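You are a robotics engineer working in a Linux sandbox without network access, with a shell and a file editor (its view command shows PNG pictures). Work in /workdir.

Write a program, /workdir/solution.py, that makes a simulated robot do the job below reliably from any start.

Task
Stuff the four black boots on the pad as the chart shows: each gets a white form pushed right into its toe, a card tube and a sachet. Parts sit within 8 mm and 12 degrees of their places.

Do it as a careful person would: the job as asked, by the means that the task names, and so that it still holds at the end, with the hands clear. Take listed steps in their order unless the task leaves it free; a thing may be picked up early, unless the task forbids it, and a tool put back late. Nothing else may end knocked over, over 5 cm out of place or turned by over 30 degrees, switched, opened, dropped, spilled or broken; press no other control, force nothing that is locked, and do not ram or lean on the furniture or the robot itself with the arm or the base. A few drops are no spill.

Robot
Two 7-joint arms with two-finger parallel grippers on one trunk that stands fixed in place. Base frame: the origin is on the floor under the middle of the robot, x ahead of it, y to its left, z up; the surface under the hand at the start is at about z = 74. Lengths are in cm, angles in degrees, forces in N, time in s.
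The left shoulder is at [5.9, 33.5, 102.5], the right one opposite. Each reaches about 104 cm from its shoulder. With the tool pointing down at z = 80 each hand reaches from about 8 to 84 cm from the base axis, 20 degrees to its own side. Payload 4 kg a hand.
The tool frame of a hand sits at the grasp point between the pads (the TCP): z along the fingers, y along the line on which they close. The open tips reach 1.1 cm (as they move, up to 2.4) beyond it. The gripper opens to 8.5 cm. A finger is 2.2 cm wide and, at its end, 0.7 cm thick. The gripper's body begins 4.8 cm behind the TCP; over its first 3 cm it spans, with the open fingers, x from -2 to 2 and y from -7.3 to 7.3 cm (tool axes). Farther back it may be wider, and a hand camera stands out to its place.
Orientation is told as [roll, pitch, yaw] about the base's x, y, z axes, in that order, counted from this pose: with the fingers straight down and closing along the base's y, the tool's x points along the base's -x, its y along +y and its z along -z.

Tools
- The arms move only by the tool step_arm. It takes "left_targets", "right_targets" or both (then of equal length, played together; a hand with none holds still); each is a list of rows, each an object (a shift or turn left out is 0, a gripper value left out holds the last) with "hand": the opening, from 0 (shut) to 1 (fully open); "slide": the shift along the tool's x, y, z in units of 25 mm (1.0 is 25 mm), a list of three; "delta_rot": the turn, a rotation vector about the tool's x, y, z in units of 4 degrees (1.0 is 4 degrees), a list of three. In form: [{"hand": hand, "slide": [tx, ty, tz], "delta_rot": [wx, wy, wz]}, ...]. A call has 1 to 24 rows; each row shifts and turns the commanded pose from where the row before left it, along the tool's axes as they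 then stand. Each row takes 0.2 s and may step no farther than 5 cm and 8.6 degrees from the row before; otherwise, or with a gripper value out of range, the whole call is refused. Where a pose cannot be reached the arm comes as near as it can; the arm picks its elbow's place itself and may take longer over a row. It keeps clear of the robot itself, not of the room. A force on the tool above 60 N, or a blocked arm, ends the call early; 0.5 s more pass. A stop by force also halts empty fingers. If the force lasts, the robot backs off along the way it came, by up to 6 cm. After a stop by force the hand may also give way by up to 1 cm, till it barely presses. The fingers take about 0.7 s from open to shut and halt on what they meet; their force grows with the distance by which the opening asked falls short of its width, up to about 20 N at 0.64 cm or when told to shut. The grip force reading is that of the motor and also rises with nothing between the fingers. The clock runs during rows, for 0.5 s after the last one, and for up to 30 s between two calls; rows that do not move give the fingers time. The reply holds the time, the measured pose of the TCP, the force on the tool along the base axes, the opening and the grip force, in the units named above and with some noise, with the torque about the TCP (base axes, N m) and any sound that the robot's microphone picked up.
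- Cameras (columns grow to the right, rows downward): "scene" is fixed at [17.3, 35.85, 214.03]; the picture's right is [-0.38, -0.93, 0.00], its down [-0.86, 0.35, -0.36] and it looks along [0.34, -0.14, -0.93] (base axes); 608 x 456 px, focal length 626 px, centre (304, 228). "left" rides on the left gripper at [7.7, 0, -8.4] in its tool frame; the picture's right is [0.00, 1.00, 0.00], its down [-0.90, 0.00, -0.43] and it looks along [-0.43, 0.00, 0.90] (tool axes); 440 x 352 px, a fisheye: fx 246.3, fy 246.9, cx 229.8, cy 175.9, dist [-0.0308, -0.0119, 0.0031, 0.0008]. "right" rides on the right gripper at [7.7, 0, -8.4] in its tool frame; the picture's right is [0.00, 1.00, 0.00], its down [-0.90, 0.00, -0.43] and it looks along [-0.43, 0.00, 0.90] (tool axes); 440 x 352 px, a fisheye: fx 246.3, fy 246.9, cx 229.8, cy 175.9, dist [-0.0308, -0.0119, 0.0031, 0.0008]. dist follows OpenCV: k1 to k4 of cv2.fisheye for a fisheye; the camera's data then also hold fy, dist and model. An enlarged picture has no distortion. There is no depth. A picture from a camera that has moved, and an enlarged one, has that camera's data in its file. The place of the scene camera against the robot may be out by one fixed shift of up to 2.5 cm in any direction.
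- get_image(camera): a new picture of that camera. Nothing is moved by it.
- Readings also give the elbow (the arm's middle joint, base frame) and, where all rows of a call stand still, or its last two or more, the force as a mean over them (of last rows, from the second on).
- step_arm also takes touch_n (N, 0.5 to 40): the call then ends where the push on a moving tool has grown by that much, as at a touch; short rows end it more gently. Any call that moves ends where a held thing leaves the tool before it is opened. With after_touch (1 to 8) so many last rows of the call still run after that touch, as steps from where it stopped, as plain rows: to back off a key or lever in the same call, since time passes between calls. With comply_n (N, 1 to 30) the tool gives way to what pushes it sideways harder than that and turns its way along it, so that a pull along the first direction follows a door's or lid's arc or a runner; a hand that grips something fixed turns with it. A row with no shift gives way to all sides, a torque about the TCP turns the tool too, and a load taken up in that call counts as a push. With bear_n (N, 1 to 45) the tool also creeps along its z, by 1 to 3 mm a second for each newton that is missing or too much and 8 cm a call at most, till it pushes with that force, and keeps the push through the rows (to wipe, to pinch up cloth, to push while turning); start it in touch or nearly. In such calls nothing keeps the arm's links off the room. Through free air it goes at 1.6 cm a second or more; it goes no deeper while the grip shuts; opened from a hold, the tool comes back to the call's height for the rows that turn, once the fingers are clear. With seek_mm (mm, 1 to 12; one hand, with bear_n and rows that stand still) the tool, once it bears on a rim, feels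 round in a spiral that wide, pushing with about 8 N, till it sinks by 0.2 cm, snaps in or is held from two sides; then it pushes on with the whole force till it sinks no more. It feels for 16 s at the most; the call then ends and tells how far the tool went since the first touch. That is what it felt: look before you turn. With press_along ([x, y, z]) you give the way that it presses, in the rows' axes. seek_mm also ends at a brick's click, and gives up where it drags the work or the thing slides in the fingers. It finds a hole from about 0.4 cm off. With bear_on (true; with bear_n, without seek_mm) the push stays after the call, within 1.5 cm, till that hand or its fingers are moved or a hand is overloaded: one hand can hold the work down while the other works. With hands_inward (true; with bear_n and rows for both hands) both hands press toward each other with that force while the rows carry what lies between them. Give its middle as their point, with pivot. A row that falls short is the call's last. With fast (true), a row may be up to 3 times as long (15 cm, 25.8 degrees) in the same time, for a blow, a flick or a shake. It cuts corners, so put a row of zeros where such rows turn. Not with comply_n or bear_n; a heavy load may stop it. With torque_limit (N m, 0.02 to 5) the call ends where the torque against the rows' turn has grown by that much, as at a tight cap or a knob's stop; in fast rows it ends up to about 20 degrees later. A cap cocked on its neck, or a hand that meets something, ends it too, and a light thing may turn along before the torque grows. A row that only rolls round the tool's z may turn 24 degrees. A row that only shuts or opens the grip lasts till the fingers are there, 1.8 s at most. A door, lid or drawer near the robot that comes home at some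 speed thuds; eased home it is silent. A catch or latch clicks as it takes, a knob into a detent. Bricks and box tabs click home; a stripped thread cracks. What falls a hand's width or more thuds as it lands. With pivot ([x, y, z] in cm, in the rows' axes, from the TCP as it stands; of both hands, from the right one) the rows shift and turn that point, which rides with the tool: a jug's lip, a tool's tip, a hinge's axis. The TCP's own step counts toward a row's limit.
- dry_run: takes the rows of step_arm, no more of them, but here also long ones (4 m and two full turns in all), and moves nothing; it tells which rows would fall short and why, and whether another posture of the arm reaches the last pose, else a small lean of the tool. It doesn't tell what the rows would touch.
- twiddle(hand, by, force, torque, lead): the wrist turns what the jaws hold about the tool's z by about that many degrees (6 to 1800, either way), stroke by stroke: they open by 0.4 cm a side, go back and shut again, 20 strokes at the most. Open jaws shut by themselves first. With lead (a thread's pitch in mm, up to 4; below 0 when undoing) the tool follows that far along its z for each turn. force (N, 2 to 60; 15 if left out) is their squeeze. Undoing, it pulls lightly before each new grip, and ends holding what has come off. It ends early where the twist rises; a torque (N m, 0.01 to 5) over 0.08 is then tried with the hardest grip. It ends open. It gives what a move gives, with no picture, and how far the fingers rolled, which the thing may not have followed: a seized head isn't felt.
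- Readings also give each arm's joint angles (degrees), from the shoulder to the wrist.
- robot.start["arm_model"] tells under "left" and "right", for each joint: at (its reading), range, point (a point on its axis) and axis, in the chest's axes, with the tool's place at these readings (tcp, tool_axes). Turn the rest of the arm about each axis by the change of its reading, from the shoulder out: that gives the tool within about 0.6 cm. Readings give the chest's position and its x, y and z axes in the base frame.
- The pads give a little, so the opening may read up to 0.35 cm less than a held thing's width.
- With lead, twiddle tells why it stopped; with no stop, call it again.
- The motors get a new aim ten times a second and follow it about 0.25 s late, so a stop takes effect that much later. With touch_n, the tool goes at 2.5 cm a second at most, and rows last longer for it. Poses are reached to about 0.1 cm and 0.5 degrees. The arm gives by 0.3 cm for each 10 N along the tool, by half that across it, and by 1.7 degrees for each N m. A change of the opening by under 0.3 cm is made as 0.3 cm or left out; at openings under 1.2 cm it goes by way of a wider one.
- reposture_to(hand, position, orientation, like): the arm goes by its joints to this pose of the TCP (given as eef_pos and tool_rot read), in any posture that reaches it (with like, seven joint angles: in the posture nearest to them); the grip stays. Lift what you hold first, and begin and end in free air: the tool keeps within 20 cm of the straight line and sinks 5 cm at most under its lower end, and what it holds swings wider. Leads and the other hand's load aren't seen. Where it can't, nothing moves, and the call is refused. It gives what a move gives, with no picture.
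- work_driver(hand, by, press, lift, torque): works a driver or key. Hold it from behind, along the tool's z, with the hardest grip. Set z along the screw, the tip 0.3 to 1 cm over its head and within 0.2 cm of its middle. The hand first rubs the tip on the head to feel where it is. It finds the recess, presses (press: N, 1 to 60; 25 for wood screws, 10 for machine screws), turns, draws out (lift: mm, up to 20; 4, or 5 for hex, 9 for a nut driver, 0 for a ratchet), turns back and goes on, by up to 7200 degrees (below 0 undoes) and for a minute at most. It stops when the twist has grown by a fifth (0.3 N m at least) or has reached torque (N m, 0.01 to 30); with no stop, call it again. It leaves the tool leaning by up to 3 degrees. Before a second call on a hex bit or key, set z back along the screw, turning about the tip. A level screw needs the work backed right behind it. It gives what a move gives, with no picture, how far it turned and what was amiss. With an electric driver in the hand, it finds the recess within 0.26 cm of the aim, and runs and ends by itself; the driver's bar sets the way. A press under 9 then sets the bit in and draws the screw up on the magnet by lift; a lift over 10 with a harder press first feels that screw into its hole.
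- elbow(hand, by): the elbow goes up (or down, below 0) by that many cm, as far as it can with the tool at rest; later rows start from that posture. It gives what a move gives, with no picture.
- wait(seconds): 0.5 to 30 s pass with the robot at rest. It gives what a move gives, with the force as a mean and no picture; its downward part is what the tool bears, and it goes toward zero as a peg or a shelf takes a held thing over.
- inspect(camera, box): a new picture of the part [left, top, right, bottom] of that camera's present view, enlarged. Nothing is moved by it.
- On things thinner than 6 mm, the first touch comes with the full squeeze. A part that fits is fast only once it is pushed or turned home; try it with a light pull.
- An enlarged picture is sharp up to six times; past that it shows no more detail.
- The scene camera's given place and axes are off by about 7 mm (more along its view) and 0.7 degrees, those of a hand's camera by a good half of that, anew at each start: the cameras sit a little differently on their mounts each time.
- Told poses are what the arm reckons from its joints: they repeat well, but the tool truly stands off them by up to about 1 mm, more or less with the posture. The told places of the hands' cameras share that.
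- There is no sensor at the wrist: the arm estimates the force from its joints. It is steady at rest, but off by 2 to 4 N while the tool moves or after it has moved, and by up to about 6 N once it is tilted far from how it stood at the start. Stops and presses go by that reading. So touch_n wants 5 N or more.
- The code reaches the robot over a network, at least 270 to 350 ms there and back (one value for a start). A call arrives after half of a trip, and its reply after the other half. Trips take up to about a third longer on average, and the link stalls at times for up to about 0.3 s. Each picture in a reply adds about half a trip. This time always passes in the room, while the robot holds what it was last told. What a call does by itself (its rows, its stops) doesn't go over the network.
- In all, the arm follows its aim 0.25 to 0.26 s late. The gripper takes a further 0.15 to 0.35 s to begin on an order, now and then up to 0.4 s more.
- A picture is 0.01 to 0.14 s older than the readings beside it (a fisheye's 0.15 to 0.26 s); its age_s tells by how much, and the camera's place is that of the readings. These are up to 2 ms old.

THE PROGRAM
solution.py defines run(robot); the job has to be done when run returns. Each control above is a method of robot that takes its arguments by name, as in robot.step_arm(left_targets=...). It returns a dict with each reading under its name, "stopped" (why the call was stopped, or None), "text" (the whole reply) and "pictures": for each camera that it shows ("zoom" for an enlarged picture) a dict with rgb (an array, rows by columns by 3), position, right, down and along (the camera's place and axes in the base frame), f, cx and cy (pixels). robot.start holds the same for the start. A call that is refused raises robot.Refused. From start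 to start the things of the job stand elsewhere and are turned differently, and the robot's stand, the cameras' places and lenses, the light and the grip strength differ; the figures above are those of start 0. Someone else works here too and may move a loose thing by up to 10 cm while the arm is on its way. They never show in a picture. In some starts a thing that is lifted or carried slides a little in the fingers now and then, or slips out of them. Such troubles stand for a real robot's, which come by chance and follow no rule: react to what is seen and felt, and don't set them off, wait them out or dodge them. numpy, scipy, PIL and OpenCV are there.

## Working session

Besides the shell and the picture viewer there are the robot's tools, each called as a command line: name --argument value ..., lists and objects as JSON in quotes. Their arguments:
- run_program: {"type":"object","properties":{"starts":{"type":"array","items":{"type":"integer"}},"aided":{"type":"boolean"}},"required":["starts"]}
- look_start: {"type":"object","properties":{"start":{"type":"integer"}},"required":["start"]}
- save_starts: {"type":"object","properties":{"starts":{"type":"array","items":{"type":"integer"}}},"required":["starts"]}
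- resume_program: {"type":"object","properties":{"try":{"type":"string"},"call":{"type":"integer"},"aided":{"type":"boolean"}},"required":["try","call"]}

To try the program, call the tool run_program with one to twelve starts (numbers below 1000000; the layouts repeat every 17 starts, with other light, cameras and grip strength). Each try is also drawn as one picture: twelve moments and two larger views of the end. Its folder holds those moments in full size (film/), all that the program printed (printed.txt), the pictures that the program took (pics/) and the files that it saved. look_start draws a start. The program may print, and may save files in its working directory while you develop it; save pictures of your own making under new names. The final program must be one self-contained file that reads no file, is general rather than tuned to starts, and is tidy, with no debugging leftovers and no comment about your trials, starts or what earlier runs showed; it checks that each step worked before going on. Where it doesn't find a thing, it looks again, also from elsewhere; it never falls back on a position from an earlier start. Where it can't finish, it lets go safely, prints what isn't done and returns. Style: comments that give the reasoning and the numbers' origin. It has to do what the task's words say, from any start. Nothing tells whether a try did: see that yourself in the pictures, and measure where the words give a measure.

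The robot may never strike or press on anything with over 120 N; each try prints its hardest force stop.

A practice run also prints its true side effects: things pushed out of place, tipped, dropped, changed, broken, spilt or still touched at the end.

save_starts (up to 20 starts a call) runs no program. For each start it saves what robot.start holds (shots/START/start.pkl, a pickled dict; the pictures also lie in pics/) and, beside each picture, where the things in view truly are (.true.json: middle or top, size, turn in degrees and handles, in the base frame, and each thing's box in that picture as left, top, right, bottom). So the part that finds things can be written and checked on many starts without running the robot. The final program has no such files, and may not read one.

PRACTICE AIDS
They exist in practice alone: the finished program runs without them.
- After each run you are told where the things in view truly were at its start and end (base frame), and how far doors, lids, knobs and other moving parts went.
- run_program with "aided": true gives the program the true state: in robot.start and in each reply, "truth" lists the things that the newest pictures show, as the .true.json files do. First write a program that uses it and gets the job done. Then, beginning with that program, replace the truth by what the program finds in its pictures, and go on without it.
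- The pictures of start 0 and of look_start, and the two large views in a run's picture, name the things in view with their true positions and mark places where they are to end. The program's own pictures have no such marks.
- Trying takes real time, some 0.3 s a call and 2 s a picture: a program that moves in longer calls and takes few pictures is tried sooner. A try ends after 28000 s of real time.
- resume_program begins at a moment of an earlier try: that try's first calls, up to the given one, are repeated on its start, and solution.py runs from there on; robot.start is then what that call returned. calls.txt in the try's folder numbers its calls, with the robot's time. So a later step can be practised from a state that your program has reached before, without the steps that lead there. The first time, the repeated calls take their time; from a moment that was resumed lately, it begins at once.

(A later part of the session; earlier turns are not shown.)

```bash
cd /workdir && cat src/g_grips.py src/h_job.py | head -c 29000
```

```text
# ---------------------------------------------------------------- grips

class Grip(NamedTuple):
    pose: np.ndarray  # of the tool in the thing's frame
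    opening: float  # the gap to come with
    squeeze: float  # the gap asked for
    widths: tuple  # between which the gap reads when the thing is held
    release: float  # the gap to let go with
    dislike: float = 0  # in units of merit


def pinch(M, opening=2.6, dislike=0):
    """A firm hold on a thin wall, with the pads 2 cm over its edge; M lies 1 cm inside of that edge."""
    return Grip(M @ shift(z=-1.4), opening, 0, (0.25, 1.3), 1.6, dislike)


def tongue_pinch(roll, lean, side):
    """A form's tongue is part of a cylinder that slopes by 44 degrees. The fingers come from behind and aside."""
    along, out = np.array([cos(44), 0, -sin(44)]), np.array([sin(44), 0, cos(44)])
    normal, round_ = cos(roll) * out + sin(roll) * Y, cos(roll) * Y - sin(roll) * out
    middle = np.array([-7.9, 0, 9.45]) - 3.9 * out + 3.65 * normal + (lean / 90 + cos(lean)) * along
    return pose(axes_along(cos(lean) * along - sin(lean) * round_, side * normal), middle)


def wall_pinch(i, lean, side):
    """Anywhere on the form's rear edge, at its point i."""
    normal, edge = FORM_NORMALS[0, i], unit(FORM[0, i + 1] - FORM[0, i - 1])
    inward = unit(np.cross(edge, normal) * np.sign(np.cross(edge, normal)[0]))
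    return pose(axes_along(cos(lean) * inward + sin(lean) * edge, side * normal), FORM[0, i] + inward)


TONGUE_GRIPS = [pinch(tongue_pinch(*angles), dislike=0.7 * k) for k, angles in
                enumerate(((18, 30, -1), (20, 35, -1), (15, 25, -1), (20, 40, -1), (18, 30, 1), (20, 35, 1)))]
WALL_GRIPS = [pinch(wall_pinch(i, lean, side), 3.2, abs(lean) / 25)
              for i in (1, 2, 4, 7, 10, 20, 23, 26, 28, 29) for lean in range(-45, 46, 15) for side in (-1, 1)]
# A tube stands 2 cm out of a boot, so the pads go just under its end. Asking for 0.4 cm less than its width gives
# about 11 N. The steep tilts serve for a tube that lies.
TUBE_GRIPS = [Grip(shift(z=15.3) @ pointing(0, tilt) @ shift(z=-0.85), 8, 5.1, (5.18, 5.9), 6.8, abs(tilt - 20) / 15)
              for tilt in (20, 10, 30, 40, 0, 50, 58, -50, -58)]
# A sachet is taken by its faces.
FACE_GRIPS = [Grip(shift(z=4.3) @ pointing(0, tilt) @ shift(z=-1.4), 3, 0, (0.4, 1.2), 1.8, tilt / 8)
                for tilt in (0, 15, 30, 45)]
# One that lies flat is taken lightly by its edges, with the fingers aslant and their corners 1 mm over the ground.
EDGE_GRIPS = [Grip(shift(0, 0.28, 4.5) @ pointing(90, tilt) @ spin(180 * Z) @ shift(1.1, 0, -tip_reach(4)),
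                      5.4, 3.6, (3.68, 4.4), 5, abs(tilt - 50) / 10) for tilt in (50, 40, 60)]


# ---------------------------------------------------------------- the job

def form_in(boot, x, z, pitch):
    """The form's pose with its rear lower corners at x, z in the boot's frame, nose down by pitch."""
    return boot.pose @ shift(x, 0, z) @ spin(pitch * Y) @ shift(3.3, 0, -0.4)


# The way of a form down the shaft, for form_in: steep past the mouth, then flattening under the instep.
WAY_IN = [(-10, 104, 58), (-10, 98, 64), (-9.5, 96, 64), (-8.6, 94, 64), (-7.7, 92, 64), (-7.3, 90, 64), (-7.0, 88.6, 63),
          (-6.5, 86.9, 56), (-5.9, 85, 44), (-5, 83, 32), (-4.3, 82, 26)]
HOME = -4.55  # the tongue's edge is at -3.75 when the form's tip is hard against the toe; 8 mm less will do


def up(height, M):
    return shift(z=height) @ M


class Job:
    def __init__(self, robot):
        self.arms = self.left, self.right = Arm(robot, "left"), Arm(robot, "right")
        self.working = self.left
        self.views = {}  # each arm's first look round
        self.boots, self.loose, self.pad = [], [], None
        self.sought = None  # the loose thing that is being fetched
        self.tried = []
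        self.mishaps = Trouble, robot.Refused

    # ------------------------------------------------------------ getting about

    def columns(self, but=None):
        """Everything that is known to stand on the table."""
        things = self.boots + [boot.tube for boot in self.boots if boot.tube] + self.loose
        # The chart leans back from 22 cm behind the pad's middle, 26 cm high.
        chart = [] if self.pad is None else [(*put(self.pad, (24 + d, y, 0))[:2], 3, 80 + 1.73 * d)
                                             for y in range(-20, 21, 5) for d in (0, 4, 8, 12)]
        return np.vstack([thing.columns() for thing in things if thing is not but] + [np.reshape(chart, (-1, 4))])

    @staticmethod
    def merit(arm, poses, gap, room, margin):
        """Above 0 if the arm reaches the poses with the hand this far from the room's columns; at best 6."""
        slack = arm.slack(poses).min()
        if slack < -3:
            return slack - 50
        return min(slack, 6) + 10 * min(0, clearance(poses, hand_points(gap), room) - margin)

    def dislike(self, arm, grip):
        """A grip that has been tried in this step did not get it done, so another comes first."""
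        return grip.dislike + 1.5 * self.tried.count((arm, id(grip)))

    def use(self, arm):
        """One arm works at a time; the other waits out at its own side."""
        if arm is not self.working:
            self.working.park()
        self.working = arm
        return arm

    def look_from(self, stations):
        """A view from the first of the stations (arm, the tool's pose) that can be reached, or None."""
        room = self.columns()
        clear = ((arm, M) for arm, M in stations if self.merit(arm, [M], OPEN, room, 2.5) > 0)
        for arm, M in itertools.islice(clear, 3):
            if way := self.use(arm).finds_way(M, OPEN):
                require(arm.follow(way, OPEN), "the arm was stopped")
                return arm.look()

    def nearest_arms(self, target):
        return sorted(self.arms, key=lambda arm: (norm(target - arm.shoulder) > 75, arm is not self.working))

    def look_at(self, target, distance, arms=None):
        """A view from about that far above the target, or from as near to there as an arm gets."""
        def above(arm, more, tilt, turn):
            x, y, _ = target - arm.shoulder
            M = pointing(np.degrees(np.arctan2(y, x)) + turn, tilt)
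            return arm, shift(*target + (distance + more) * Z - (M @ CAMERA)[:3, 3]) @ M

        arms = arms or self.nearest_arms(target)
        # With the tool tilted by 25.5 degrees the camera looks straight down.
        ways = itertools.product(arms, (0, 4, 8), (25.5, 35, 45, 15), (0, 30, -30, 60, -60, 90, -90))
        view = self.look_from(above(*way) for way in ways) or self.look_from(
            (arm, arm.within_reach(above(arm, more, 40, 0)[1], 2)) for more in (8, 14) for arm in arms)
        require(view, f"no arm gets a view of {np.round(target)}")
        return view

    def look_aslant(self, target, distance, azimuth):
        """A view of the target toward about that azimuth, 25 to 35 degrees from straight down, or None."""
        def toward(arm, more, tilt, turn):
            M = pointing(azimuth + turn + 180 * (tilt < 25), tilt)
            return arm, shift(*target - put(M @ CAMERA, (distance + more) * Z)) @ M

        ways = itertools.product(self.nearest_arms(target), (0, 5), (60, -10, 52, 0), (0, 25, -25))
        return self.look_from(toward(*way) for way in ways)

    # ------------------------------------------------------------ finding things

    def survey(self, arm):
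        """Six views of the arm's half of the table, turned all ways so that they also calibrate its camera."""
        self.use(arm)
        views = []
        for x, y, z, azimuth, tilt in ((48, 10, 112, -60, 15), (44, 16, 114, 0, 35), (48, 26, 112, 60, 20),
                                       (58, 14, 108, -120, 5), (46, -4, 110, 20, 40), (52, 0, 110, 100, 10)):
            y = 22 + y if arm is self.left else -8 - y
            arm.travel(arm.within_reach(shift(x, y, z) @ pointing(azimuth * arm.outward, tilt)), OPEN)
            views.append(arm.look())
        arm.calibration = calibrate(views)
        for view in views:
            view.adjust(*arm.calibration)
        return views

    def take_stock(self):
        for arm in (self.right, self.left):
            self.views[arm] = self.views.get(arm) or self.survey(arm)
        left, right = self.views[self.left], self.views[self.right]
        elsewhere = list(itertools.product((45, 60), (20, 0, 40), [91]))
        while len(boots := spot(Boot, left + right, (57, 20), (28, 45))[:4]) < 4:
            require(elsewhere, "the four boots were not found")
            left.append(self.look_at(np.array(elsewhere.pop(0)), 25))
        self.boots = sorted(boots, key=lambda boot: -boot.pose[1, 3])
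        x, y, _ = self.boots[0].pose[:3, 3] - self.boots[3].pose[:3, 3]
        self.pad = flat(*np.mean([boot.pose[:3, 3] for boot in self.boots], 0), np.degrees(np.arctan2(-x, y)))
        for boot in self.boots[::-1]:
            self.inspect(boot)
            boot.mark = boot.pose
        self.loose = spot(Tube, right, (65, -15), (40, 40))[:4] + spot(Rack, right, (48, -15), (25, 28))[:1]
        left += [self.look_at(put(self.pad, (x, 38, 76)), 40, [self.left]) for x in (-12, 11)]
        self.loose += spot(Form, left, put(self.pad, (2, 38, 0)), (32, 22))[:4]
        for kind in (Form, Tube):  # one that is overlooked could be knocked over
            self.known(kind, 4)
        return True

    def at_hand(self, kind):
        return [thing for thing in self.loose if type(thing) is kind]

    def known(self, kind, count=1):
        """The loose things of a kind. For too few the table is searched, first where that kind is laid out."""
        side = 1 if kind is Form else -1
        for x, y in ((-12, 40), (14, 40), (36, 40), (-16, 10), (-16, -16), (-12, -40), (14, -40)):
            if len(self.at_hand(kind)) < count:
                self.rummage(put(self.pad, (x, side * y, 0)), kind)
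        if not self.at_hand(kind):
            raise Lost(f"no {kind.__name__.lower()} was found")
        return self.at_hand(kind)

    def rummage(self, place, kind):
        """Look afresh, from above and three sides, for things of a kind within 16 cm of a place, however they lie."""
        target = np.r_[place[:2], 77]
        views = [self.look_at(target, 32)] + [self.look_aslant(target, 30, azimuth) for azimuth in (-100, 0, 100)]
        views = [view for view in views if view]
        for boot, i in itertools.product(self.boots, range(len(views))):
            if norm(boot.centre - views[i].eye) < norm(target - views[i].eye) - 5:
                views[i] = views[i].behind(put(boot.pose, MOUTH[:, 0]))
        # The work of the next places along the table begins 57 cm from the pad's middle.
        found = [thing for thing in spot(kind, views, place, (16, 16), kind.fallen)
                 if abs(put(inv(self.pad), thing.centre)[1]) < 57
                 and all(norm((thing.centre - boot.centre)[:2]) > 5 for boot in self.boots)]
        self.loose = found + [old for old in self.loose if type(old) is not kind
                              or all(norm(old.centre - new.centre) > kind.apart for new in found)]
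        return found

    def inspect(self, boot, arms=None):
        """Look into a boot from straight above, and note where it stands."""
        for distance in (19, 25, 22):
            view = self.look_at(put(boot.pose, (-7.3, 0, 91)), distance, arms)
            if not boot.refit([view]):
                others = [other for other in self.boots if other is not boot]
                found = [new for new in spot(Boot, [view], boot.pose[:3, 3], (12, 12))
                         if all(norm(new.centre - other.centre) > 6 for other in others)]
                boot.pose = found[0].pose if found else boot.pose
            elif norm((view.eye - boot.centre)[:2]) < 2:
                boot.sharpen(view)
                return view
        raise Trouble("the boot was not seen from above")

    # ------------------------------------------------------------ taking and carrying

    def plan(self, things, grips, goals, rises, margin):
        """The best arm, thing and grip to bring a thing to one of the goals (dislike, pose), and the tool's pose there.

        The hand has to get straight up by the rises at either end, and to pass the thing's neighbours by the margin.
        The thing's pose is changed to the equal one that suits the grip.
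        """
        def best(arm, grip, gap, choices, rise, room, margin):
            tools = [(dislike, M, M @ grip.pose) for dislike, M in choices]
            return max([(self.merit(arm, [T, up(rise, T)], gap, room, margin) - dislike, M)
                        for dislike, M, T in tools if T[2, 2] < -0.3], key=first, default=(-99, None))

        plans = []
        for arm, grip in itertools.product(self.arms, grips):
            placing, goal = best(arm, grip, grip.release, goals, rises[1], self.columns(things[0]), 1)
            for thing in things if placing > -20 else ():
                alike = [(0, M) for M in thing.alike()]
                taking, M = best(arm, grip, grip.opening, alike, rises[0], self.columns(thing), margin)
                # Those nearest to the robot and the boots go first: they are in the way of the others.
                liking = thing.centre[1] / 20 - thing.centre[0] / 60 + 2 * (arm is self.working) - self.dislike(arm, grip)
                plans.append((min(taking, 4) + min(placing, 5) + liking, min(taking, placing), arm, thing, M, grip, goal))
        _, least, arm, thing, M, grip, goal = max(plans, key=first, default=(0, -99) + (None,) * 5)
        if least < -8:
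            raise Lost(f"no arm gets at the {things[0].name}")
        thing.pose, thing.grip = M, grip
        return self.use(arm), thing, goal @ grip.pose

    def approach(self, arm, thing, stations, landmark):
        """Close in on a thing by stations (given from the grasp's pose), following a landmark, since it may be moved."""
        self.sought = thing
        self.tried.append((arm, id(thing.grip)))
        for station in stations:
            goal = thing.pose @ thing.grip.pose
            if station is stations[0]:
                require(arm.travel(station(goal), thing.grip.opening, [goal, up(8, goal)]), "the arm was stopped")
            else:
                require(arm.move(station(goal), step=2), "the arm was stopped")
            if landmark:
                beside = inv(landmark.pose) @ thing.pose
                if not landmark.refit([arm.look()], 1.2 if station is stations[0] else 0.5):
                    self.loose = [other for other in self.loose if other not in (thing, landmark)]
                    raise Trouble(f"the {landmark.name} is not where it was")
                thing.pose = landmark.pose @ beside

    def take(self, arm, thing, lift):
        grip = thing.grip
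        self.loose = [other for other in self.loose if other is not thing]
        require(arm.move(thing.pose @ grip.pose, step=0.6, touch_n=8), "the hand met something")
        arm.grip(grip.squeeze)
        require(grip.widths[0] < arm.gap < grip.widths[1], f"the {thing.name} is not between the fingers")
        arm.load, thing.in_hand, thing.taken_at = thing, inv(grip.pose), arm.aim
        self.carry(arm, arm.move(up(lift, arm.aim), step=1.5))

    @staticmethod
    def carry(arm, arrived):
        """Check a move made with a load."""
        thing = arm.load
        if arm.gap < thing.grip.widths[0] or "left the tool" in (arm.stopped or ""):
            arm.load = None
            thing.pose = blend(thing.pose, arm.pose @ thing.in_hand, 0.7)  # the arm stops a little after the fall
            raise Trouble(f"the {thing.name} slipped out")
        require(arrived, "the arm was stopped")

    def check_hold(self, arm, boot, spread, noise):
        """Things slide in the plane of the pads: see how the load lies now, and that the boot is still there."""
        thing, view = arm.load, arm.look()
        expected = arm.pose @ thing.in_hand
        M, thing.score = fit(thing.shape, [view], expected, spread, arm.pose @ shift(z=1.2))
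        require(thing.score > 0.3, f"the {thing.name} lies askew in the fingers")
        if norm(put(M, thing.hull) - put(expected, thing.hull)).max() > noise:
            thing.in_hand = inv(arm.pose) @ M
        # The load hides most of the mouth, so only a shift of the boot can be told, not a turn.
        B, score = fit(boot.shape, [view.behind(put(M, thing.hull))], boot.pose, (0.5, 0.5, 0, 0, 0, 0), boot.pose)
        self.seen = score, B[:2, 3] - boot.pose[:2, 3]
        require(score > 0.35 and norm(B[:3, 3] - boot.pose[:3, 3]) < 0.8, "the boot is not where it was")

    def recover(self):
        """After a trouble: put back what is still held, draw away, and see how things lie now."""
        arm, thing = self.working, self.sought
        if arm.load:
            back = arm.load.taken_at
            if norm(back[:2, 3] - arm.aim[:2, 3]) < 3 or arm.travel(up(6, back)):
                arm.move(back, step=0.5, touch_n=6)
            arm.let_go()
        elif arm.gap < 7:
            arm.grip(arm.gap + 1.2)
        arm.move(arm.aim @ shift(z=-3), up(3, arm.aim @ shift(z=-3)), step=1.5)
        if thing:
            if type(thing) is Sachet and not self.at_hand(Rack):
                self.rummage(thing.centre, Rack)
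            self.rummage(thing.centre, type(thing))

    def on_mark(self, boot):
        """Whether the boot is on its mark; if not, it is put back."""
        off = inv(boot.mark) @ boot.pose
        if norm(off[:2, 3]) < 0.55 and abs(heading(off)) < 6:
            return True
        # By the front of its mouth a boot hangs about level, and the inner finger passes a tube.
        grips = [pinch(shift(-0.8, 0, 91) @ pointing(azimuth, tilt), 3.4) for tilt in (0, 15, 30) for azimuth in (90, -90)]
        arm, boot.grip = max(itertools.product(self.arms, grips), key=lambda choice: self.merit(
            choice[0], [up(z, M @ choice[1].pose) for M in (boot.pose, boot.mark) for z in (0, 6)], 3.4, self.columns(boot), 1))
        goal = boot.mark @ boot.grip.pose
        require(self.use(arm).travel(up(5, boot.pose @ boot.grip.pose), 3.4, [goal]), "the arm was stopped")
        self.take(arm, boot, 0.3)
        self.carry(arm, arm.move(up(0.3, goal), goal, step=0.2, angle=1))
        arm.let_go()
        arm.move(up(5, goal), step=1)
        boot.pose = boot.mark
        return False

    # ------------------------------------------------------------ steps 1 and 2: the form

    def form_step(self, boot):
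        view = self.inspect(boot, [self.left])
        if not self.on_mark(boot):
            return False
        x = boot.tongue(view)
        if x is None:
            self.bring_form(boot)
        elif x < HOME:
            self.push_form(boot, x)
        return x is not None and x >= HOME

    def bring_form(self, boot):
        arm, way = self.left, [form_in(boot, *station) for station in WAY_IN]

        def merit(form, grip):
            M = form.pose @ grip.pose
            poses = [M @ shift(z=-back) for back in (0, 3, 6, 10)] + [up(4, M), up(11, M)]
            inside = arm.slack([F @ grip.pose for F in way[1:]]).min()
            return min(self.merit(arm, poses, 2.6, self.columns(form), 1.5), inside, 4) - self.dislike(arm, grip) - form.centre[0] / 50

        forms = self.known(Form)
        choices = [(merit(form, grip), form, grip) for form in forms if form.upright for grip in TONGUE_GRIPS]
        best, form, grip = max(choices, key=first, default=(-99, forms[0], None))
        if best < -12:
            return self.right_form(form)
        form.grip = grip
        self.approach(self.use(arm), form, [lambda M: M @ shift(z=-10), lambda M: M @ shift(z=-4)], form)
        self.take(arm, form, 6)
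        self.carry(arm, arm.travel(arm.within_reach(way[0] @ grip.pose), then=[F @ grip.pose for F in way[1:]]))
        self.check_hold(arm, boot, (0.15, 0, 0, 0, 5, 0), 0)
        way = [F @ inv(form.in_hand) for F in way]
        self.carry(arm, arm.move(way[1], step=1.5))
        arm.move(*way[2:], step=0.5, angle=3, touch_n=8)
        self.carry(arm, put(arm.pose, form.in_hand[:3, 3])[2] < 84)  # from here on it slides down by itself
        arm.let_go()
        arm.move(arm.aim @ shift(z=-3), up(3, arm.aim @ shift(z=-6)), step=0.8)

    def right_form(self, form):
        """Take a form that has fallen over, or lies awkwardly, by its rear edge and set it on its feet, nose first."""
        room, takes = self.columns(form), []
        for arm, grip in itertools.product(self.arms, WALL_GRIPS):
            poses = [form.pose @ grip.pose @ shift(z=-back) for back in (0, 3, 7)]
            takes.append((self.merit(arm, poses + [up(12, poses[0])], grip.opening, room, 0.8) - self.dislike(arm, grip), arm, grip))
        places = [self.pad @ shift(x, y, TABLE) for x in range(-10, 15, 4) for y in range(32, 49, 4)]
        places.sort(key=lambda M: -min(5, clearance([up(5, M)], np.vstack([FORM[:, ::5, :] * (1, 1, 0)]).reshape(-1, 3), room + (0, 0, 0, 99))))
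        # With its tip on the table it falls back on its feet from up to 67 degrees.
        goals = [(pitch / 8, M @ shift(7.9, 0, 0.8) @ spin(yaw * Z) @ spin(pitch * Y) @ shift(-7.9, 0, -0.5))
                 for M in places[:4] for yaw in (0, -20, 20) for pitch in (10, 20, 30, 40, 50)]
        plans = []
        for taking, arm, grip in sorted(takes, key=first)[-16:]:
            for dislike, M in goals:
                poses = [M @ grip.pose, up(8, M @ grip.pose), M @ grip.pose @ shift(z=-5)]
                placing = self.merit(arm, poses, 3.2, room, 1.5)
                plans.append((min(taking, 3) + min(placing, 3) - dislike, min(taking, placing), arm, grip, M))
        _, least, arm, form.grip, M = max(plans, key=first)
        if least < -8:
            raise Lost("no arm gets at the form")
        self.approach(self.use(arm), form, [lambda M: M @ shift(z=-7)], form)
        self.take(arm, form, 8)
        goal = M @ form.grip.pose
        self.carry(arm, arm.travel(up(5, goal), then=[goal]))
        arm.move(goal, step=0.5, touch_n=7)
        arm.let_go(3.2)
        arm.move(arm.aim @ shift(z=-5), step=1)
        form.pose = M
        self.rummage(form.centre, Form)

    def push_form(self, boot, x):
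        """The shut fingers go down behind the tongue and push it forward, leaning so as to clear the mouth."""
        arm = self.working
        start = max(x - 1.5, -10.9)
        lean = max(-21, 5.3 * (start + 6.3))
        way = [(start + 0.3, 95, 0.6 * lean), (start, 91, lean), (start, tongue_height(x) - 0.9, lean)]
        way += [(a, np.interp(a, (-10.5, -6.5, -4.9), (86.8, 85.5, 85.3)), min(9, 5.3 * (a + 6.2)))
                for a in np.linspace(start + 0.8, -4.85, 5)]
        way += [(-5.3, 85.8, 5), (-6, 95, 3)]
        way = max(([boot.pose @ shift(x, 0, z) @ spin(-lean * Y) @ spin(roll * Z) @ DOWN @ shift(z=-2.4) for x, z, lean in way]
                   for roll in (90, -90)), key=lambda poses: arm.slack(poses).min())
        require(arm.travel(way[0], 0, way[1:]), "the arm was stopped")
        arm.move(*way[1:3], step=0.6, touch_n=7)
        if put(arm.pose, 2.4 * Z)[2] < tongue_height(x) + 0.3:
            arm.move(*way[3:-2], step=0.4, angle=3)
            arm.move(way[-2], step=1)
        arm.move(way[-1], step=1)

    # ------------------------------------------------------------ step 3: the tube

    def tube_step(self, boot):
        there = boot.see_tube(self.inspect(boot))
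        if not self.on_mark(boot):
            return False
        if not there:
            self.bring_tube(boot)
        elif norm((boot.tube.pose - boot.pose @ HEEL)[:2, 3]) > 0.5:
            self.shift_tube(boot)
        else:
            return True

    @staticmethod
    def heel_goals(boot):
        return [(0, boot.pose @ HEEL @ spin(yaw * Z)) for yaw in YAWS]

    def bring_tube(self, boot):
        arm, tube, place = self.plan(self.known(Tube), TUBE_GRIPS, self.heel_goals(boot), (12, 18), 0.8)
        self.approach(arm, tube, [lambda M: up(5, M)], tube)
        self.take(arm, tube, 4)
        aside = shift(*-6 * unit(place[:3, 0] * (1, 1, 0)))  # lets the camera see the boot's mouth past the tube
        self.carry(arm, arm.travel(arm.within_reach(aside @ up(19, place)), then=[up(18, place), place]))
        self.check_hold(arm, boot, (0.4, 0.15, 0.4, 0, 4, 0), 0.6)
        self.stand_tube(arm, boot, [18 * Z, 15 * Z])

    def shift_tube(self, boot, by_way_of=(0.2 * Z,)):
        """Lift the tube just off the insole and stand it on its place anew."""
        tube = boot.tube
        arm, _, place = self.plan([tube], TUBE_GRIPS, self.heel_goals(boot), (5, 5), 0.8)
        require(arm.travel(up(4, tube.pose @ tube.grip.pose), 7.5, [tube.pose @ tube.grip.pose]), "the arm was stopped")
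        self.take(arm, tube, 0.2)
        self.stand_tube(arm, boot, by_way_of)

    def stand_tube(self, arm, boot, by_way_of):
        """Put the held tube on the heel, after the given offsets from there."""
        held, goal = arm.aim @ arm.load.in_hand, boot.pose @ HEEL
        square = spin(np.degrees(np.cross(held[:3, 2], goal[:3, 2])))
        place = shift(*goal[:3, 3]) @ square @ shift(*-held[:3, 3]) @ arm.aim
        self.carry(arm, arm.move(*[shift(*offset) @ place for offset in by_way_of], step=1.5))
        arm.move(up(0.05, place), step=0.5, touch_n=7)
        self.carry(arm, arm.pose[2, 3] < place[2, 3] + 1.2)  # it may have slid down in the fingers by this much
        arm.let_go()
        arm.move(up(4, arm.aim), step=1.2)

    # ------------------------------------------------------------ step 4: the sachet

    def sachet_step(self, boot):
        if not self.tube_step(boot):
            return False
        zoom = self.working.zoom(put(boot.tube.pose, 4.5 * Z))
        if not boot.has_sachet(zoom):
            self.bring_sachet(boot)
        elif (aside := boot.sachet_lean(zoom)) is not None and norm(aside) < 1.48 and boot.nudges < 4:
            self.right_sachet(boot, unit(aside))
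        else:
            high = boot.tube.pose[2, 3] > HEEL[2, 3] + 0.6
            boot.flaw = "its tube stands high" if high else None if aside is None else "its sachet leans"
            return True

    def right_sachet(self, boot, aside):
        """Stand up a sachet that leans on the wall: the tube is moved within its play, so that its hollow takes an edge.

        It rises all the while, which keeps the sachet's corner from sticking and draws its top up.
        """
        boot.nudges += 1
        ahead = np.cross(aside, Z) * np.sign(np.cross(aside, Z) @ boot.pose[:3, 0])
        corners = [0.15 * Z, 0.95 * ahead + 2.8 * Z, 1.15 * ahead + 0.15 * Z, 0.4 * ahead + 0.15 * Z,
                   -0.15 * ahead + 2.8 * Z, -0.35 * ahead + 0.15 * Z, 0.15 * Z]
        self.shift_tube(boot, np.vstack([np.linspace(a, b, 10) for a, b in zip(corners, corners[1:])]))

    def bring_sachet(self, boot):
        if not self.at_hand(Sachet):
            rack = self.sought = self.known(Rack)[0]
            view = self.look_at(rack.centre, 26, [self.right])
            if not rack.refit([view]):
                self.loose.remove(rack)
                raise Trouble("the rack is not where it was")
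            self.loose += rack.sachets(view)
        # Let go with its width along the boot and its edge at the front wall, which slopes under it, it slides
        # down in the wall's hollow and stays upright. Held by its edges it goes less deep, and may have to lean.
        top, sachets = put(boot.tube.pose, TUBE_LONG * Z), self.known(Sachet)
        flat_ones = all(abs(sachet.pose[2, 1]) > 0.9 for sachet in sachets)
        ways = [(1.5, lean) for lean in (0, -8, -16)] if flat_ones else [(2.5, 0)]
        goals = [(abs((yaw + 90) % 180 - 90) / 10 - lean / 4, flat(*top, heading(boot.pose) + yaw) @ spin(lean * X) @ shift(z=-depth))
                 for yaw in YAWS for depth, lean in ways]
        arm, sachet, drop = self.plan(sachets, EDGE_GRIPS if flat_ones else FACE_GRIPS, goals, (7, 7), 0.1)
        # On the way to its faces the camera sees only a sachet's edge, so the rack is the landmark.
        racks = [rack for rack in self.at_hand(Rack) if norm(rack.centre - sachet.centre) < 7]
        self.approach(arm, sachet, [lambda M: up(6, M)], sachet if flat_ones else racks[0] if racks else None)
        self.take(arm, sachet, 6)
        self.carry(arm, arm.travel(up(5, drop), then=[drop]))
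        view = arm.look().behind(put(arm.pose @ sachet.in_hand, sachet.hull))
        require(boot.see_tube(view), "the tube is not where it was")
        drop = shift(*(put(boot.tube.pose, TUBE_LONG * Z) - top) * (1, 1, 0)) @ drop
        self.carry(arm, arm.move(up(4.5, drop), step=1))
        self.carry(arm, arm.move(drop, shift(*0.14 * boot.pose[:3, 0]) @ drop, step=0.4, touch_n=6))
        arm.let_go()
        boot.served = True
        arm.move(up(5, arm.aim), step=1.5)

    # -----------------------
```

```bash
cd /workdir && cat src/g_grips.py src/h_job.py | tail -c +29001; cat rec.py exp2.py lg.sh
```

```text
------------------------------------- the whole

    def persist(self, step, *boot):
        """A step looks, and acts on what it sees. It is repeated until the look shows that it is done."""
        troubles, self.tried = 0, []
        for _ in range(14):
            self.sought = None
            try:
                if step(*boot):
                    return True
            except self.mishaps as trouble:
                print(f"Trouble: {trouble}.")
                troubles += 1
                with contextlib.suppress(*self.mishaps):
                    self.recover()
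                if troubles == 5 or isinstance(trouble, Lost):
                    break
        return False

    def run(self):
        undone = []
        if not self.persist(self.take_stock):
            undone.append("all of it: the boots were not found")
        boots = [] if undone else list(self.boots)
        # The sachets come twice: the second round is a last look at each boot, its tube and its sachet.
        for name, step, order in (("form", self.form_step, 1), ("tube", self.tube_step, 1),
                                  ("sachet", self.sachet_step, -1), ("last check", self.sachet_step, 1)):
            for boot in boots[::order]:
                if not self.persist(step, boot):
                    undone.append(f"boot {self.boots.index(boot) + 1} from the left, from the {name} on")
                    boots.remove(boot)
        undone += [f"boot {self.boots.index(boot) + 1} from the left, {boot.flaw}" for boot in boots if boot.flaw]
        with contextlib.suppress(*self.mishaps):
            self.working.park()
        print("Not done: " + "; ".join(undone) + "." if undone else "Done: each boot has its form, tube and sachet.")


def run(robot):
    Job(robot).run()
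"""dev only: wraps the robot, keeps every picture with its truth and readings, logs to log.txt"""
import pickle, numpy as np, traceback, time, sys
class Rec:
    def __init__(s,robot):
        s._r=robot; s.start=robot.start; s.Refused=robot.Refused; s.log=[]; s.n=0; s.tag=''; s.last=robot.start; s.truth=robot.start.get('truth'); s.f=open('log.txt','w')
    def say(s,*a): print(f'[{s.n}]',*a,file=s.f,flush=True)
    def __getattr__(s,name):
        f=getattr(s._r,name)
        def call(**kw):
            s.n+=1
            try: r=f(**kw)
            except s.Refused as e: s.say(f'{name} REFUSED {e}'); raise
            fr=sys._getframe(1); names=[]
            while fr:
                if fr.f_code.co_filename.endswith('final.py') and fr.f_code.co_name not in ('look','run','look_at','<listcomp>','move','travel','finds_way','follow','persist','look_from','look_aslant'): names.append(fr.f_code.co_name)
                fr=fr.f_back
            tag='.'.join(names[::-1][-2:]) or s.tag
            if name=='reposture_to': s.say('reposture', s.last[kw['hand']+'_joint angles'],r[kw['hand']+'_joint angles'])
            if 'left_eef_pos' in r: s.last=r
            if r.get('stopped'): s.say(f'{tag} stopped: {r["stopped"][:90]}')
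            if name=='dry_run' and 'short' in r['text']: s.say(f'{tag} dry: {r["text"][:160]}')
            if 'text' in r and name!='dry_run':
                extra=[l for l in r['text'].split('\n') if 'times; it has' not in l and not l.startswith(('t:','head pan','left_','right_','chest','left joints','right joints','taken','every row','stopped'))]
                if extra: s.say(f'{tag} said: {extra}')
            e=dict(n=s.n,name=name,tag=tag,kw={k:v for k,v in kw.items() if 'targets' not in k},read={k:v for k,v in s.last.items() if k not in('pictures','text','truth','arm_model')},truth=r.get('truth') if r.get('pictures') else None,pics=r.get('pictures'))
            if e['truth']: s.truth=e['truth']
            s.log.append(e); return r
        return call
    def dump(s,**kw): pickle.dump(dict(start=s.start,log=s.log,**kw),open('rec.pkl','wb'))
def drive(robot,fn=None):
    import final as F
    np.set_printoptions(suppress=True,precision=2,linewidth=200)
    r=Rec(robot); t=time.process_time()
    def both(*a): print(f'[{r.n}]',*a); r.say('PRINT',*a)
    F.print=both
    def near(thing):
        name={'boot':'black boot','rack':'none'}.get(thing.name,thing.name); c=F.put(thing.pose,{'boot':(0,0,84),'form':(0,0,4.9)}.get(thing.name,thing.middle))
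        T=[x for x in r.truth or [] if name in x['name']]
        if not T: return ''
        x=min(T,key=lambda x:F.norm(c-x['centre'])); return f"err {(c-x['centre'])[:2]} yaw {x['yaw']} tilt {x['tilt']}"
    def wrap(cls,name,after):
        f=getattr(cls,name)
        def g(self,*a,**k):
            out=f(self,*a,**k); after(self,out,*a); return out
        setattr(cls,name,g)
    wrap(F.Thing,'refit',lambda s,o,*a: sys._getframe(2).f_code.co_name not in('spot','inspect') and r.say('refit',s.name,f'{s.score:.2f}',s.centre,round(F.heading(s.pose),1),near(s)))
    wrap(F.Boot,'sharpen',lambda s,o,*a: r.say('boot',f'{s.score:.2f}',s.centre,round(F.heading(s.pose),1),near(s)))
    wrap(F.Boot,'tongue',lambda s,o,*a: r.say('tongue',o and round(o,2),round(s.step)))
    wrap(F.Boot,'see_tube',lambda b,o,v: r.say('tube_in',f'{b.tube_score:.2f}',o and (F.inv(b.pose@F.HEEL)@b.tube.pose)[:3,3],o and near(b.tube)))
    wrap(F.Boot,'sachet_lean',lambda b,o,v: r.say('sachet_lean','%.0f %.2f'%b.seam)); wrap(F.Boot,'has_sachet',lambda b,o,v: r.say('has_sachet',o,f'{b.same:.2f}'))
    wrap(F.Job,'shift_tube',lambda s,o,b,*a: r.say('SHIFTED',len(a)))
    wrap(F.Job,'on_mark',lambda s,o,b: o or r.say('PUTBACK'))
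    wrap(F.Job,'check_hold',lambda s,o,arm,*a: r.say('hold',f'{arm.load.score:.2f}',F.put(arm.load.in_hand,arm.load.middle),'gap',arm.gap,near(type(arm.load)(arm.pose@arm.load.in_hand)),'boot',s.seen))
    wrap(F.Job,'take',lambda s,o,arm,th,*a: r.say('took',th.name,arm.side,'gap',arm.gap,'tilt',round(np.degrees(np.arccos(min(1,-arm.pose[2,2]))))))
    wrap(F.Job,'rummage',lambda s,o,*a: r.say('rummage',a[0],*[f'{x.name}{x.centre.round(1)}{x.score:.2f}{x.pose[2,:3]}' for x in o]))
    wrap(F.Job,'take_stock',lambda s,o: r.say('stock',*[f'{x.name}{x.centre[:2].round()}{x.score:.2f}' for x in s.boots+s.loose]))
    job=F.Job(r)
    try: fn(job,r) if fn else job.run()
    except Exception: print(traceback.format_exc()[-900:])
    finally:
        try: judge(r,F)
        except Exception: r.say(traceback.format_exc()[-600:])
        r.dump(cal={a.side:a.calibration for a in job.arms}); print('cpu',round(time.process_time()-t),'calls',r.n,'t',r.last['t'])

def judge(r,F):
    T=r.get_image(camera='scene').get('truth')
    if not T: return
    B0=[t for t in r.start['truth'] if 'black boot' in t['name']]
    for b,b0 in zip([t for t in T if 'black boot' in t['name']],B0):
        B=F.flat(*b['centre'][:2],0,b['yaw']); out=f"JUDGE boot {F.norm(np.subtract(b['centre'],b0['centre'])):.1f} {b['yaw']-b0['yaw']:.0f}"
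        for name,at in (('form',(3.9,0,81.4)),('tube',(-8,0,85.85)),('sachet',(-8,0,80.4))):
            c=[(F.put(F.inv(B),t['centre'])-at,t) for t in T if name in t['name']]; d,t=min(c,key=lambda x:F.norm(x[0]))
            out+=f" | {name} "+(f"{d.round(1)} t{t['tilt']}" if F.norm(d)<6 else '-')
        r.say(out)

def resumed(robot,run,fn):
    """dev: continue from a moment of an earlier run, with its calibration; the boots come from the truth"""
    import ds,final as F
    R=ds.load(run)
    class P:
        def __getattr__(s,n): return getattr(robot,n)
    p=P(); p.start={**R['start'],**{k:v for k,v in robot.start.items() if k!='truth'}}
    if 'left_eef_pos' not in robot.start: p.start.update(robot.wait(seconds=0.5)); p.start['truth']=R['start']['truth']
    def go(job,r):
        for a in job.arms: a.calibration=R['cal'][a.side]
        job.boots=[F.Boot(F.flat(*t['centre'][:2],0,t['yaw'])) for t in R['start']['truth'] if 'black boot' in t['name']]
        x,y,_=job.boots[0].pose[:3,3]-job.boots[3].pose[:3,3]
        job.pad=F.flat(*np.mean([b.pose[:3,3] for b in job.boots],0),np.degrees(np.arctan2(-x,y)))
        for b in job.boots: b.mark=b.pose
        job.working=min(job.arms,key=lambda a:abs(a.pose[1,3]))
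        fn(job,r)
    drive(p,go)
"""dev: the real job on some boots, with deliberate releases"""
from final import *
import final as F
def dropper(job,r,faults):
    take=job.take; rng=np.random.default_rng(int(abs(r.start['left_eef_pos'][0])*100))
    def t(arm,thing,lift):
        take(arm,thing,lift)
        if faults.get(thing.name) and thing not in [b.tube for b in job.boots] and not getattr(thing,'again',0) and not job.__dict__.get('cool'):
            h,tilt,aside=faults[thing.name].pop(0); a=rng.uniform(0,360); job.cool=1
            p=arm.aim[:3,3]; M=shift(*p+(aside*cos(a),aside*sin(a),h))@spin(tilt*np.array([cos(a),sin(a),0]))@shift(*-p)@arm.aim
            arm.move(up(h,arm.aim),M); arm.grip(thing.grip.release+1); arm.grip(thing.grip.squeeze); r.say('DROPPED',thing.name,h,tilt,aside)
            job.carry(arm,True)
    job.take=t
def steps(job,r,step,boots):
    for b in boots:
        job.cool=0; ok=job.persist(step,b); r.say('RESULT',step.__name__,ok,'t',r.last['t'])
def go(job,r):
    dropper(job,r,dict(tube=[(5,18,0),(8,18,0)],sachet=[(2,0,9),(3,10,4)]))
    job.take_stock()
    steps(job,r,job.tube_step,job.boots[:2]); steps(job,r,job.sachet_step,job.boots[:2])
def forms(job,r):
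    dropper(job,r,dict(form=[(8,0,0),(14,20,0),(12,35,0)]))
    job.take_stock()
    steps(job,r,job.form_step,job.boots[:3])
def strays(job,r):
    """data: drop each sachet, look from all sides"""
    job.take_stock(); rng=np.random.default_rng(int(abs(r.start['left_eef_pos'][0])*100)); F.spot0=F.spot
    rack=job.known(Rack)[0]; job.loose=job.boots[:0]+job.loose; v=job.look_at(rack.centre,26,[job.right]); rack.refit([v]); S=rack.sachets(v); job.loose+=S
    F.spot=lambda *a,**k: []
    for k,s in enumerate(S):
      try:
        arm,s,_=job.plan([s],FACE_GRIPS,[(0,up(10,M)) for M in s.alike()],(7,7),0.1)
        job.approach(arm,s,[lambda M:up(6,M)],rack); job.take(arm,s,3)
        h,aside,tilt,a=rng.uniform(0,14),rng.choice([0,0.4,1,3,7]),rng.uniform(0,10),rng.uniform(0,360)
        p=arm.aim[:3,3]; arm.move(up(h,arm.aim),shift(*p+(aside*cos(a),aside*sin(a),h))@spin(tilt*np.array([cos(3*a),sin(3*a),0]))@shift(*-p)@arm.aim); arm.let_go(3)
        arm.move(up(3,arm.aim)); r.say('DROPPED',round(h),aside,round(tilt)); job.rummage(s.centre,Sachet)
      except Trouble as e: r.say('FAILED',e); arm.load=None; arm.grip(3); arm.move(up(6,arm.aim))
def allfaults(job,r):
    dropper(job,r,dict(form=[(8,0,0),(14,20,0),(12,35,0)],tube=[(8,18,0),(12,20,0)],sachet=[(4,0,1),(8,5,0.4),(3,10,4)]))
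    job.take_stock()
    steps(job,r,job.form_step,job.boots); steps(job,r,job.tube_step,job.boots); steps(job,r,job.sachet_step,job.boots[::-1])
#!/bin/bash
# lg.sh RUNDIR from to
awk -v a=$2 -v b=$3 '{n=substr($1,2)+0} n>=a && n<=b' runs/$1/log.txt | grep -v "\] boot 0\.\|tube_in\|refit boot\|would_reach\|\] tongue\|has_sachet\|reposture\|heard: thud\|\] hold" | sed 's/np.float64//g; s/  */ /g; s/\[ /[/g' | cut -c1-${4:-230}
```

```bash
cd /workdir && ls runs | tail -8; for s in 4 7; do echo == $s; grep -n "RESULT\|DROPPED" runs/030_start$s/log.txt | cut -c1-90; done
```

```text
029_start13
029_start14
029_start16
029_start3
030_start12
030_start4
030_start7
030_start9
== 4
15:[77] DROPPED form 8 0 0
28:[122] RESULT form_step True t 270.4
35:[136] DROPPED form 14 20 0
48:[182] RESULT form_step True t 427.1
54:[196] DROPPED form 12 35 0
76:[273] RESULT form_step True t 659.1
97:[374] RESULT form_step False t 922.1
103:[389] DROPPED tube 8 18 0
115:[431] RESULT tube_step True t 1044.0
121:[443] DROPPED tube 12 20 0
131:[481] RESULT tube_step True t 1146.4
139:[501] RESULT tube_step True t 1188.0
147:[521] RESULT tube_step True t 1227.5
154:[537] DROPPED sachet 4 0 1
177:[584] RESULT sachet_step True t 1375.9
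184:[598] DROPPED sachet 8 5 0.4
203:[639] RESULT sachet_step True t 1500.2
218:[682] DROPPED sachet 3 10 4
247:[774] RESULT sachet_step False t 1898.4
304:[923] RESULT sachet_step False t 2323.5
== 7
14:[77] DROPPED form 8 0 0
28:[122] RESULT form_step True t 261.4
35:[136] DROPPED form 14 20 0
48:[183] RESULT form_step True t 413.6
55:[197] DROPPED form 12 35 0
71:[246] RESULT form_step True t 560.8
86:[339] RESULT form_step False t 811.1
93:[353] DROPPED tube 8 18 0
106:[401] RESULT tube_step True t 947.5
112:[415] DROPPED tube 12 20 0
125:[460] RESULT tube_step True t 1074.6
133:[480] RESULT tube_step True t 1114.3
173:[627] RESULT tube_step False t 1399.3
202:[734] RESULT sachet_step False t 1597.7
209:[752] DROPPED sachet 4 0 1
230:[797] RESULT sachet_step True t 1739.0
249:[847] DROPPED sachet 8 5 0.4
283:[936] RESULT sachet_step True t 2088.5
289:[949] DROPPED sachet 3 10 4
327:[1120] RESULT sachet_step False t 2577.4
```

```bash
cd /workdir && ./lg.sh 030_start4 522 930 260
```

```text
[528] refit rack 0.72 [32.77 -14.75 76. ] 101.8 
[531] refit rack 0.63 [32.71 -14.69 76. ] 101.7 
[534] took sachet right gap 0.76 tilt 0
[537] DROPPED sachet 4 0 1
[537] PRINT Trouble: the sachet slipped out.
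[559] rummage [28.92 -11.8 84.04] sachet[35.9 -17.7 77.2]0.67[-0.04 0.03 1. ] sachet[28.7 -11.9 78.8]0.66[0. 0. 1.] sachet[31. -18.7 76.9]0.66[0. 0. 1.] sachet[34.5 -10.7 76.9]0.65[-0.28 0.04 0.96]
[566] refit rack 0.72 [32.68 -14.67 76. ] 101.8 
[569] took sachet right gap 0.76 tilt 0
[584] sachet_lean 19 0.40
[584] RESULT sachet_step True t 1375.9
[592] refit rack 0.74 [32.73 -14.69 76. ] 101.9 
[595] took sachet right gap 0.76 tilt 16
[598] DROPPED sachet 8 5 0.4
[598] PRINT Trouble: the sachet slipped out.
[618] rummage [34.16 -10.59 86.79] sachet[37.2 -9.8 75.9]0.81[-0.01 0.75 0.66] sachet[35.8 -17.7 77.3]0.70[-1. 0.04 0.06] sachet[31. -18.8 76.9]0.66[0. 0. 1.]
[625] refit rack 0.77 [32.72 -14.76 76. ] 101.7 
[628] took sachet right gap 0.76 tilt 0
[639] sachet_lean 40 1.50
[639] RESULT sachet_step True t 1500.2
[650] refit rack 0.75 [32.76 -14.67 76. ] 101.4 
[651] bring_sachet.take stopped: stopped in row 11 (left hand): the force on the tool changed by as much as was asked; the 
[651] PRINT Trouble: the hand met something.
[667] rummage [37.28 -9.77 75.89] sachet[39. -9.6 74.4]0.75[-0.1 0.99 0.03] sachet[35.3 -17.6 77.2]0.73[-0.04 0.02 1. ]
[676] refit rack 0.79 [31.94 -14.85 76. ] 103.1 
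[679] took sachet left gap 0.79 tilt 3
[682] DROPPED sachet 3 10 4
[682] PRINT Trouble: the sachet slipped out.
[698] rummage [36.37 -15.63 83.55] sachet[38. -11.2 75.4]0.62[0.07 0.99 -0.09]
[707] refit sachet 0.52 [38.02 -11.19 75.42] 50.5 err [-0.98 -1.59] yaw -81.0 tilt 90
[707] PRINT Trouble: the sachet is not where it was.
[723] rummage [38.02 -11.19 75.42] sachet[38. -11.2 75.3]0.64[0.02 1. -0.05]
[732] refit sachet 0.54 [38.03 -11.18 75.32] 49.8 err [-0.97 -1.58] yaw -81.0 tilt 90
[732] PRINT Trouble: the sachet is not where it was.
[748] rummage [38.03 -11.18 75.32] sachet[38. -11.2 75.3]0.64[0.03 1. -0.04]
[757] refit sachet 0.57 [38.07 -11.13 75.31] 47.4 err [-0.93 -1.53] yaw -81.0 tilt 90
[758] bring_sachet.take stopped: stopped in row 10 (left hand): the force on the tool changed by as much as was asked; the 
[758] PRINT Trouble: the hand met something.
[774] rummage [38.07 -11.13 75.31] sachet[38. -11.2 75.3]0.64[0.02 1. -0.06]
[774] RESULT sachet_step False t 1898.4
[783] refit sachet 0.53 [38.03 -11.15 75.33] 49.6 err [-0.97 -1.55] yaw -81.0 tilt 90
[783] PRINT Trouble: the sachet is not where it was.
[799] rummage [38.03 -11.15 75.33] sachet[38.1 -11.2 75.4]0.64[0.04 1. -0.08]
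[808] refit sachet 0.53 [38.06 -11.16 75.37] 49.5 err [-0.94 -1.56] yaw -81.0 tilt 90
[808] PRINT Trouble: the sachet is not where it was.
[824] rummage [38.06 -11.16 75.37] sachet[23.6 -1.2 78.8]0.79[0. 0. 1.] sachet[38.1 -11.2 75.3]0.65[0.03 1. -0.04]
[834] PRINT Trouble: the sachet is not between the fingers.
[862] rummage [23.56 -1.16 78.8 ] sachet[38. -11.3 75.5]0.67[0.06 0.99 -0.15]
[871] refit sachet 0.53 [38.01 -11.27 75.46] 51.2 err [-0.99 -1.67] yaw -81.0 tilt 90
[871] PRINT Trouble: the sachet is not where it was.
[887] rummage [38.01 -11.27 75.46] sachet[38.9 -11.1 75.4]0.68[0.1 0.99 0.03] sachet[21.7 0.5 75.8]0.66[0. 0.82 0.57]
[895] PRINT Trouble: the arm was stopped.
[923] rummage [21.7 0.45 75.8 ] sachet[38. -11.3 75.7]0.68[0.06 0.97 -0.22]
[923] RESULT sachet_step False t 2323.5
[924] JUDGE boot 0.0 0 | form [0.1 0. 0. ] t3 | tube [0.2 0.1 -0.1] t2 | sachet -
[924] JUDGE boot 0.0 0 | form [-0. -0.2 0. ] t3 | tube [-0.1 -0.2 -0.1] t1 | sachet -
[924] JUDGE boot 0.1 0 | form [-0.1 0. 0. ] t3 | tube [0.2 0.1 -0.1] t2 | sachet [0.1 -0.7 -0.1] t15
[924] JUDGE boot 1.5 -1 | form - | tube [0. 0. -0.1] t1 | sachet [0.3 -0.2 -0.1] t2
```

```bash
cd /workdir && ./lg.sh 030_start7 480 735 260
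```

```text
[480] RESULT tube_step True t 1114.3
[487] refit tube 0.63 [78.02 -4.38 76.76] 87.0 err [-0.08 -0.08] yaw -3.0 tilt 90
[490] took tube right gap 5.32 tilt 40
[515] PRINT Trouble: the arm was stopped.
[528] rummage.unwind said: ['right hand out of reach, approached as far as the arm can: row 6 (row 6: joint 1, 6 at its end (1 is at the shoulder); short by 2.0 cm and 0.0 degrees)']
[537] rummage [47.45 -22.84 0. ]
[553] rummage [73.45 -22.79 0. ]
[559] rummage [95.45 -22.75 0. ]
[583] rummage [43.39 7.15 0. ]
[599] rummage [43.35 33.15 0. ]
[615] rummage [47.3 57.16 0. ]
[626] rummage [73.3 57.21 0. ]
[626] PRINT Trouble: no tube was found.
[627] RESULT tube_step False t 1399.3
[656] rummage [47.45 -22.84 0. ]
[668] rummage [73.45 -22.79 0. ]
[674] rummage [95.45 -22.75 0. ]
[698] rummage [43.39 7.15 0. ]
[712] rummage [43.35 33.15 0. ]
[724] rummage [47.3 57.16 0. ]
[733] rummage [73.3 57.21 0. ]
[733] PRINT Trouble: no tube was found.
[734] RESULT sachet_step False t 1597.7
```

```bash
cd /workdir && sed -n '488,520p' runs/030_start7/calls.txt | cut -c1-200; awk '{n=substr($1,2)+0} n>=485 && n<=520' runs/030_start7/log.txt | cut -c1-250; grep JUDGE runs/030_start7/log.txt
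```

```text
488 1130.5 s step_arm
489 1132.1 s step_arm
490 1133.5 s step_arm
491 1133.8 s dry_run
492 1139.6 s step_arm
493 1140.8 s step_arm
494 1141.1 s get_image
495 1143.5 s step_arm
496 1149.2 s step_arm
497 1151.2 s step_arm
498 1152.6 s step_arm
499 1154.2 s step_arm
500 1154.5 s dry_run
501 1158.1 s step_arm
502 1158.4 s get_image
503 1159.3 s dry_run
504 1162.2 s step_arm
505 1162.5 s get_image
506 1163.0 s dry_run
507 1166.8 s step_arm
508 1167.1 s get_image
509 1167.6 s dry_run
510 1173.5 s step_arm
511 1173.8 s get_image
512 1174.3 s dry_run
513 1180.8 s step_arm
514 1182.0 s step_arm
515 1184.1 s elbow
516 1185.7 s step_arm
517 1186.1 s dry_run
518 1190.3 s step_arm
519 1190.6 s get_image
520 1191.8 s dry_run
[487] refit tube 0.63 [78.02 -4.38 76.76] 87.0 err [-0.08 -0.08] yaw -3.0 tilt 90
[490] took tube right gap 5.32 tilt 40
[494] hold 0.33 [-5.24  0.09  6.38] gap 5.32 err [-1.94  0.3 ] yaw 91.0 tilt 173 boot (np.float64(0.3982708434542922), array([ 0.38, -0.15]))
[502] boot 0.68 [52.78 -1.16 91.  ] 0.8 err [ 0.03 -0.07] yaw 0.0 tilt 0
[502] tube_in 0.43 False False
[515] PRINT Trouble: the arm was stopped.
[519] boot 0.65 [52.8  -1.13 91.  ] 0.9 err [ 0.05 -0.02] yaw 0.0 tilt 0
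[519] tube_in 0.39 False False
[1121] JUDGE boot 0.2 -1 | form [ 0.2 -0.1  0. ] t3 | tube [ 0.1  0.1 -0.1] t2 | sachet -
[1121] JUDGE boot 0.3 -1 | form [-0.1 -0.2  0. ] t3 | tube [ 0.1  0.2 -0.1] t1 | sachet -
[1121] JUDGE boot 0.2 -1 | form [-0.   0.1  0. ] t3 | tube [ 0.1  0.2 -0.1] t2 | sachet -
[1121] JUDGE boot 0.4 -2 | form - | tube [ 3.1 -0.6 -0.2] t177 | sachet -
```

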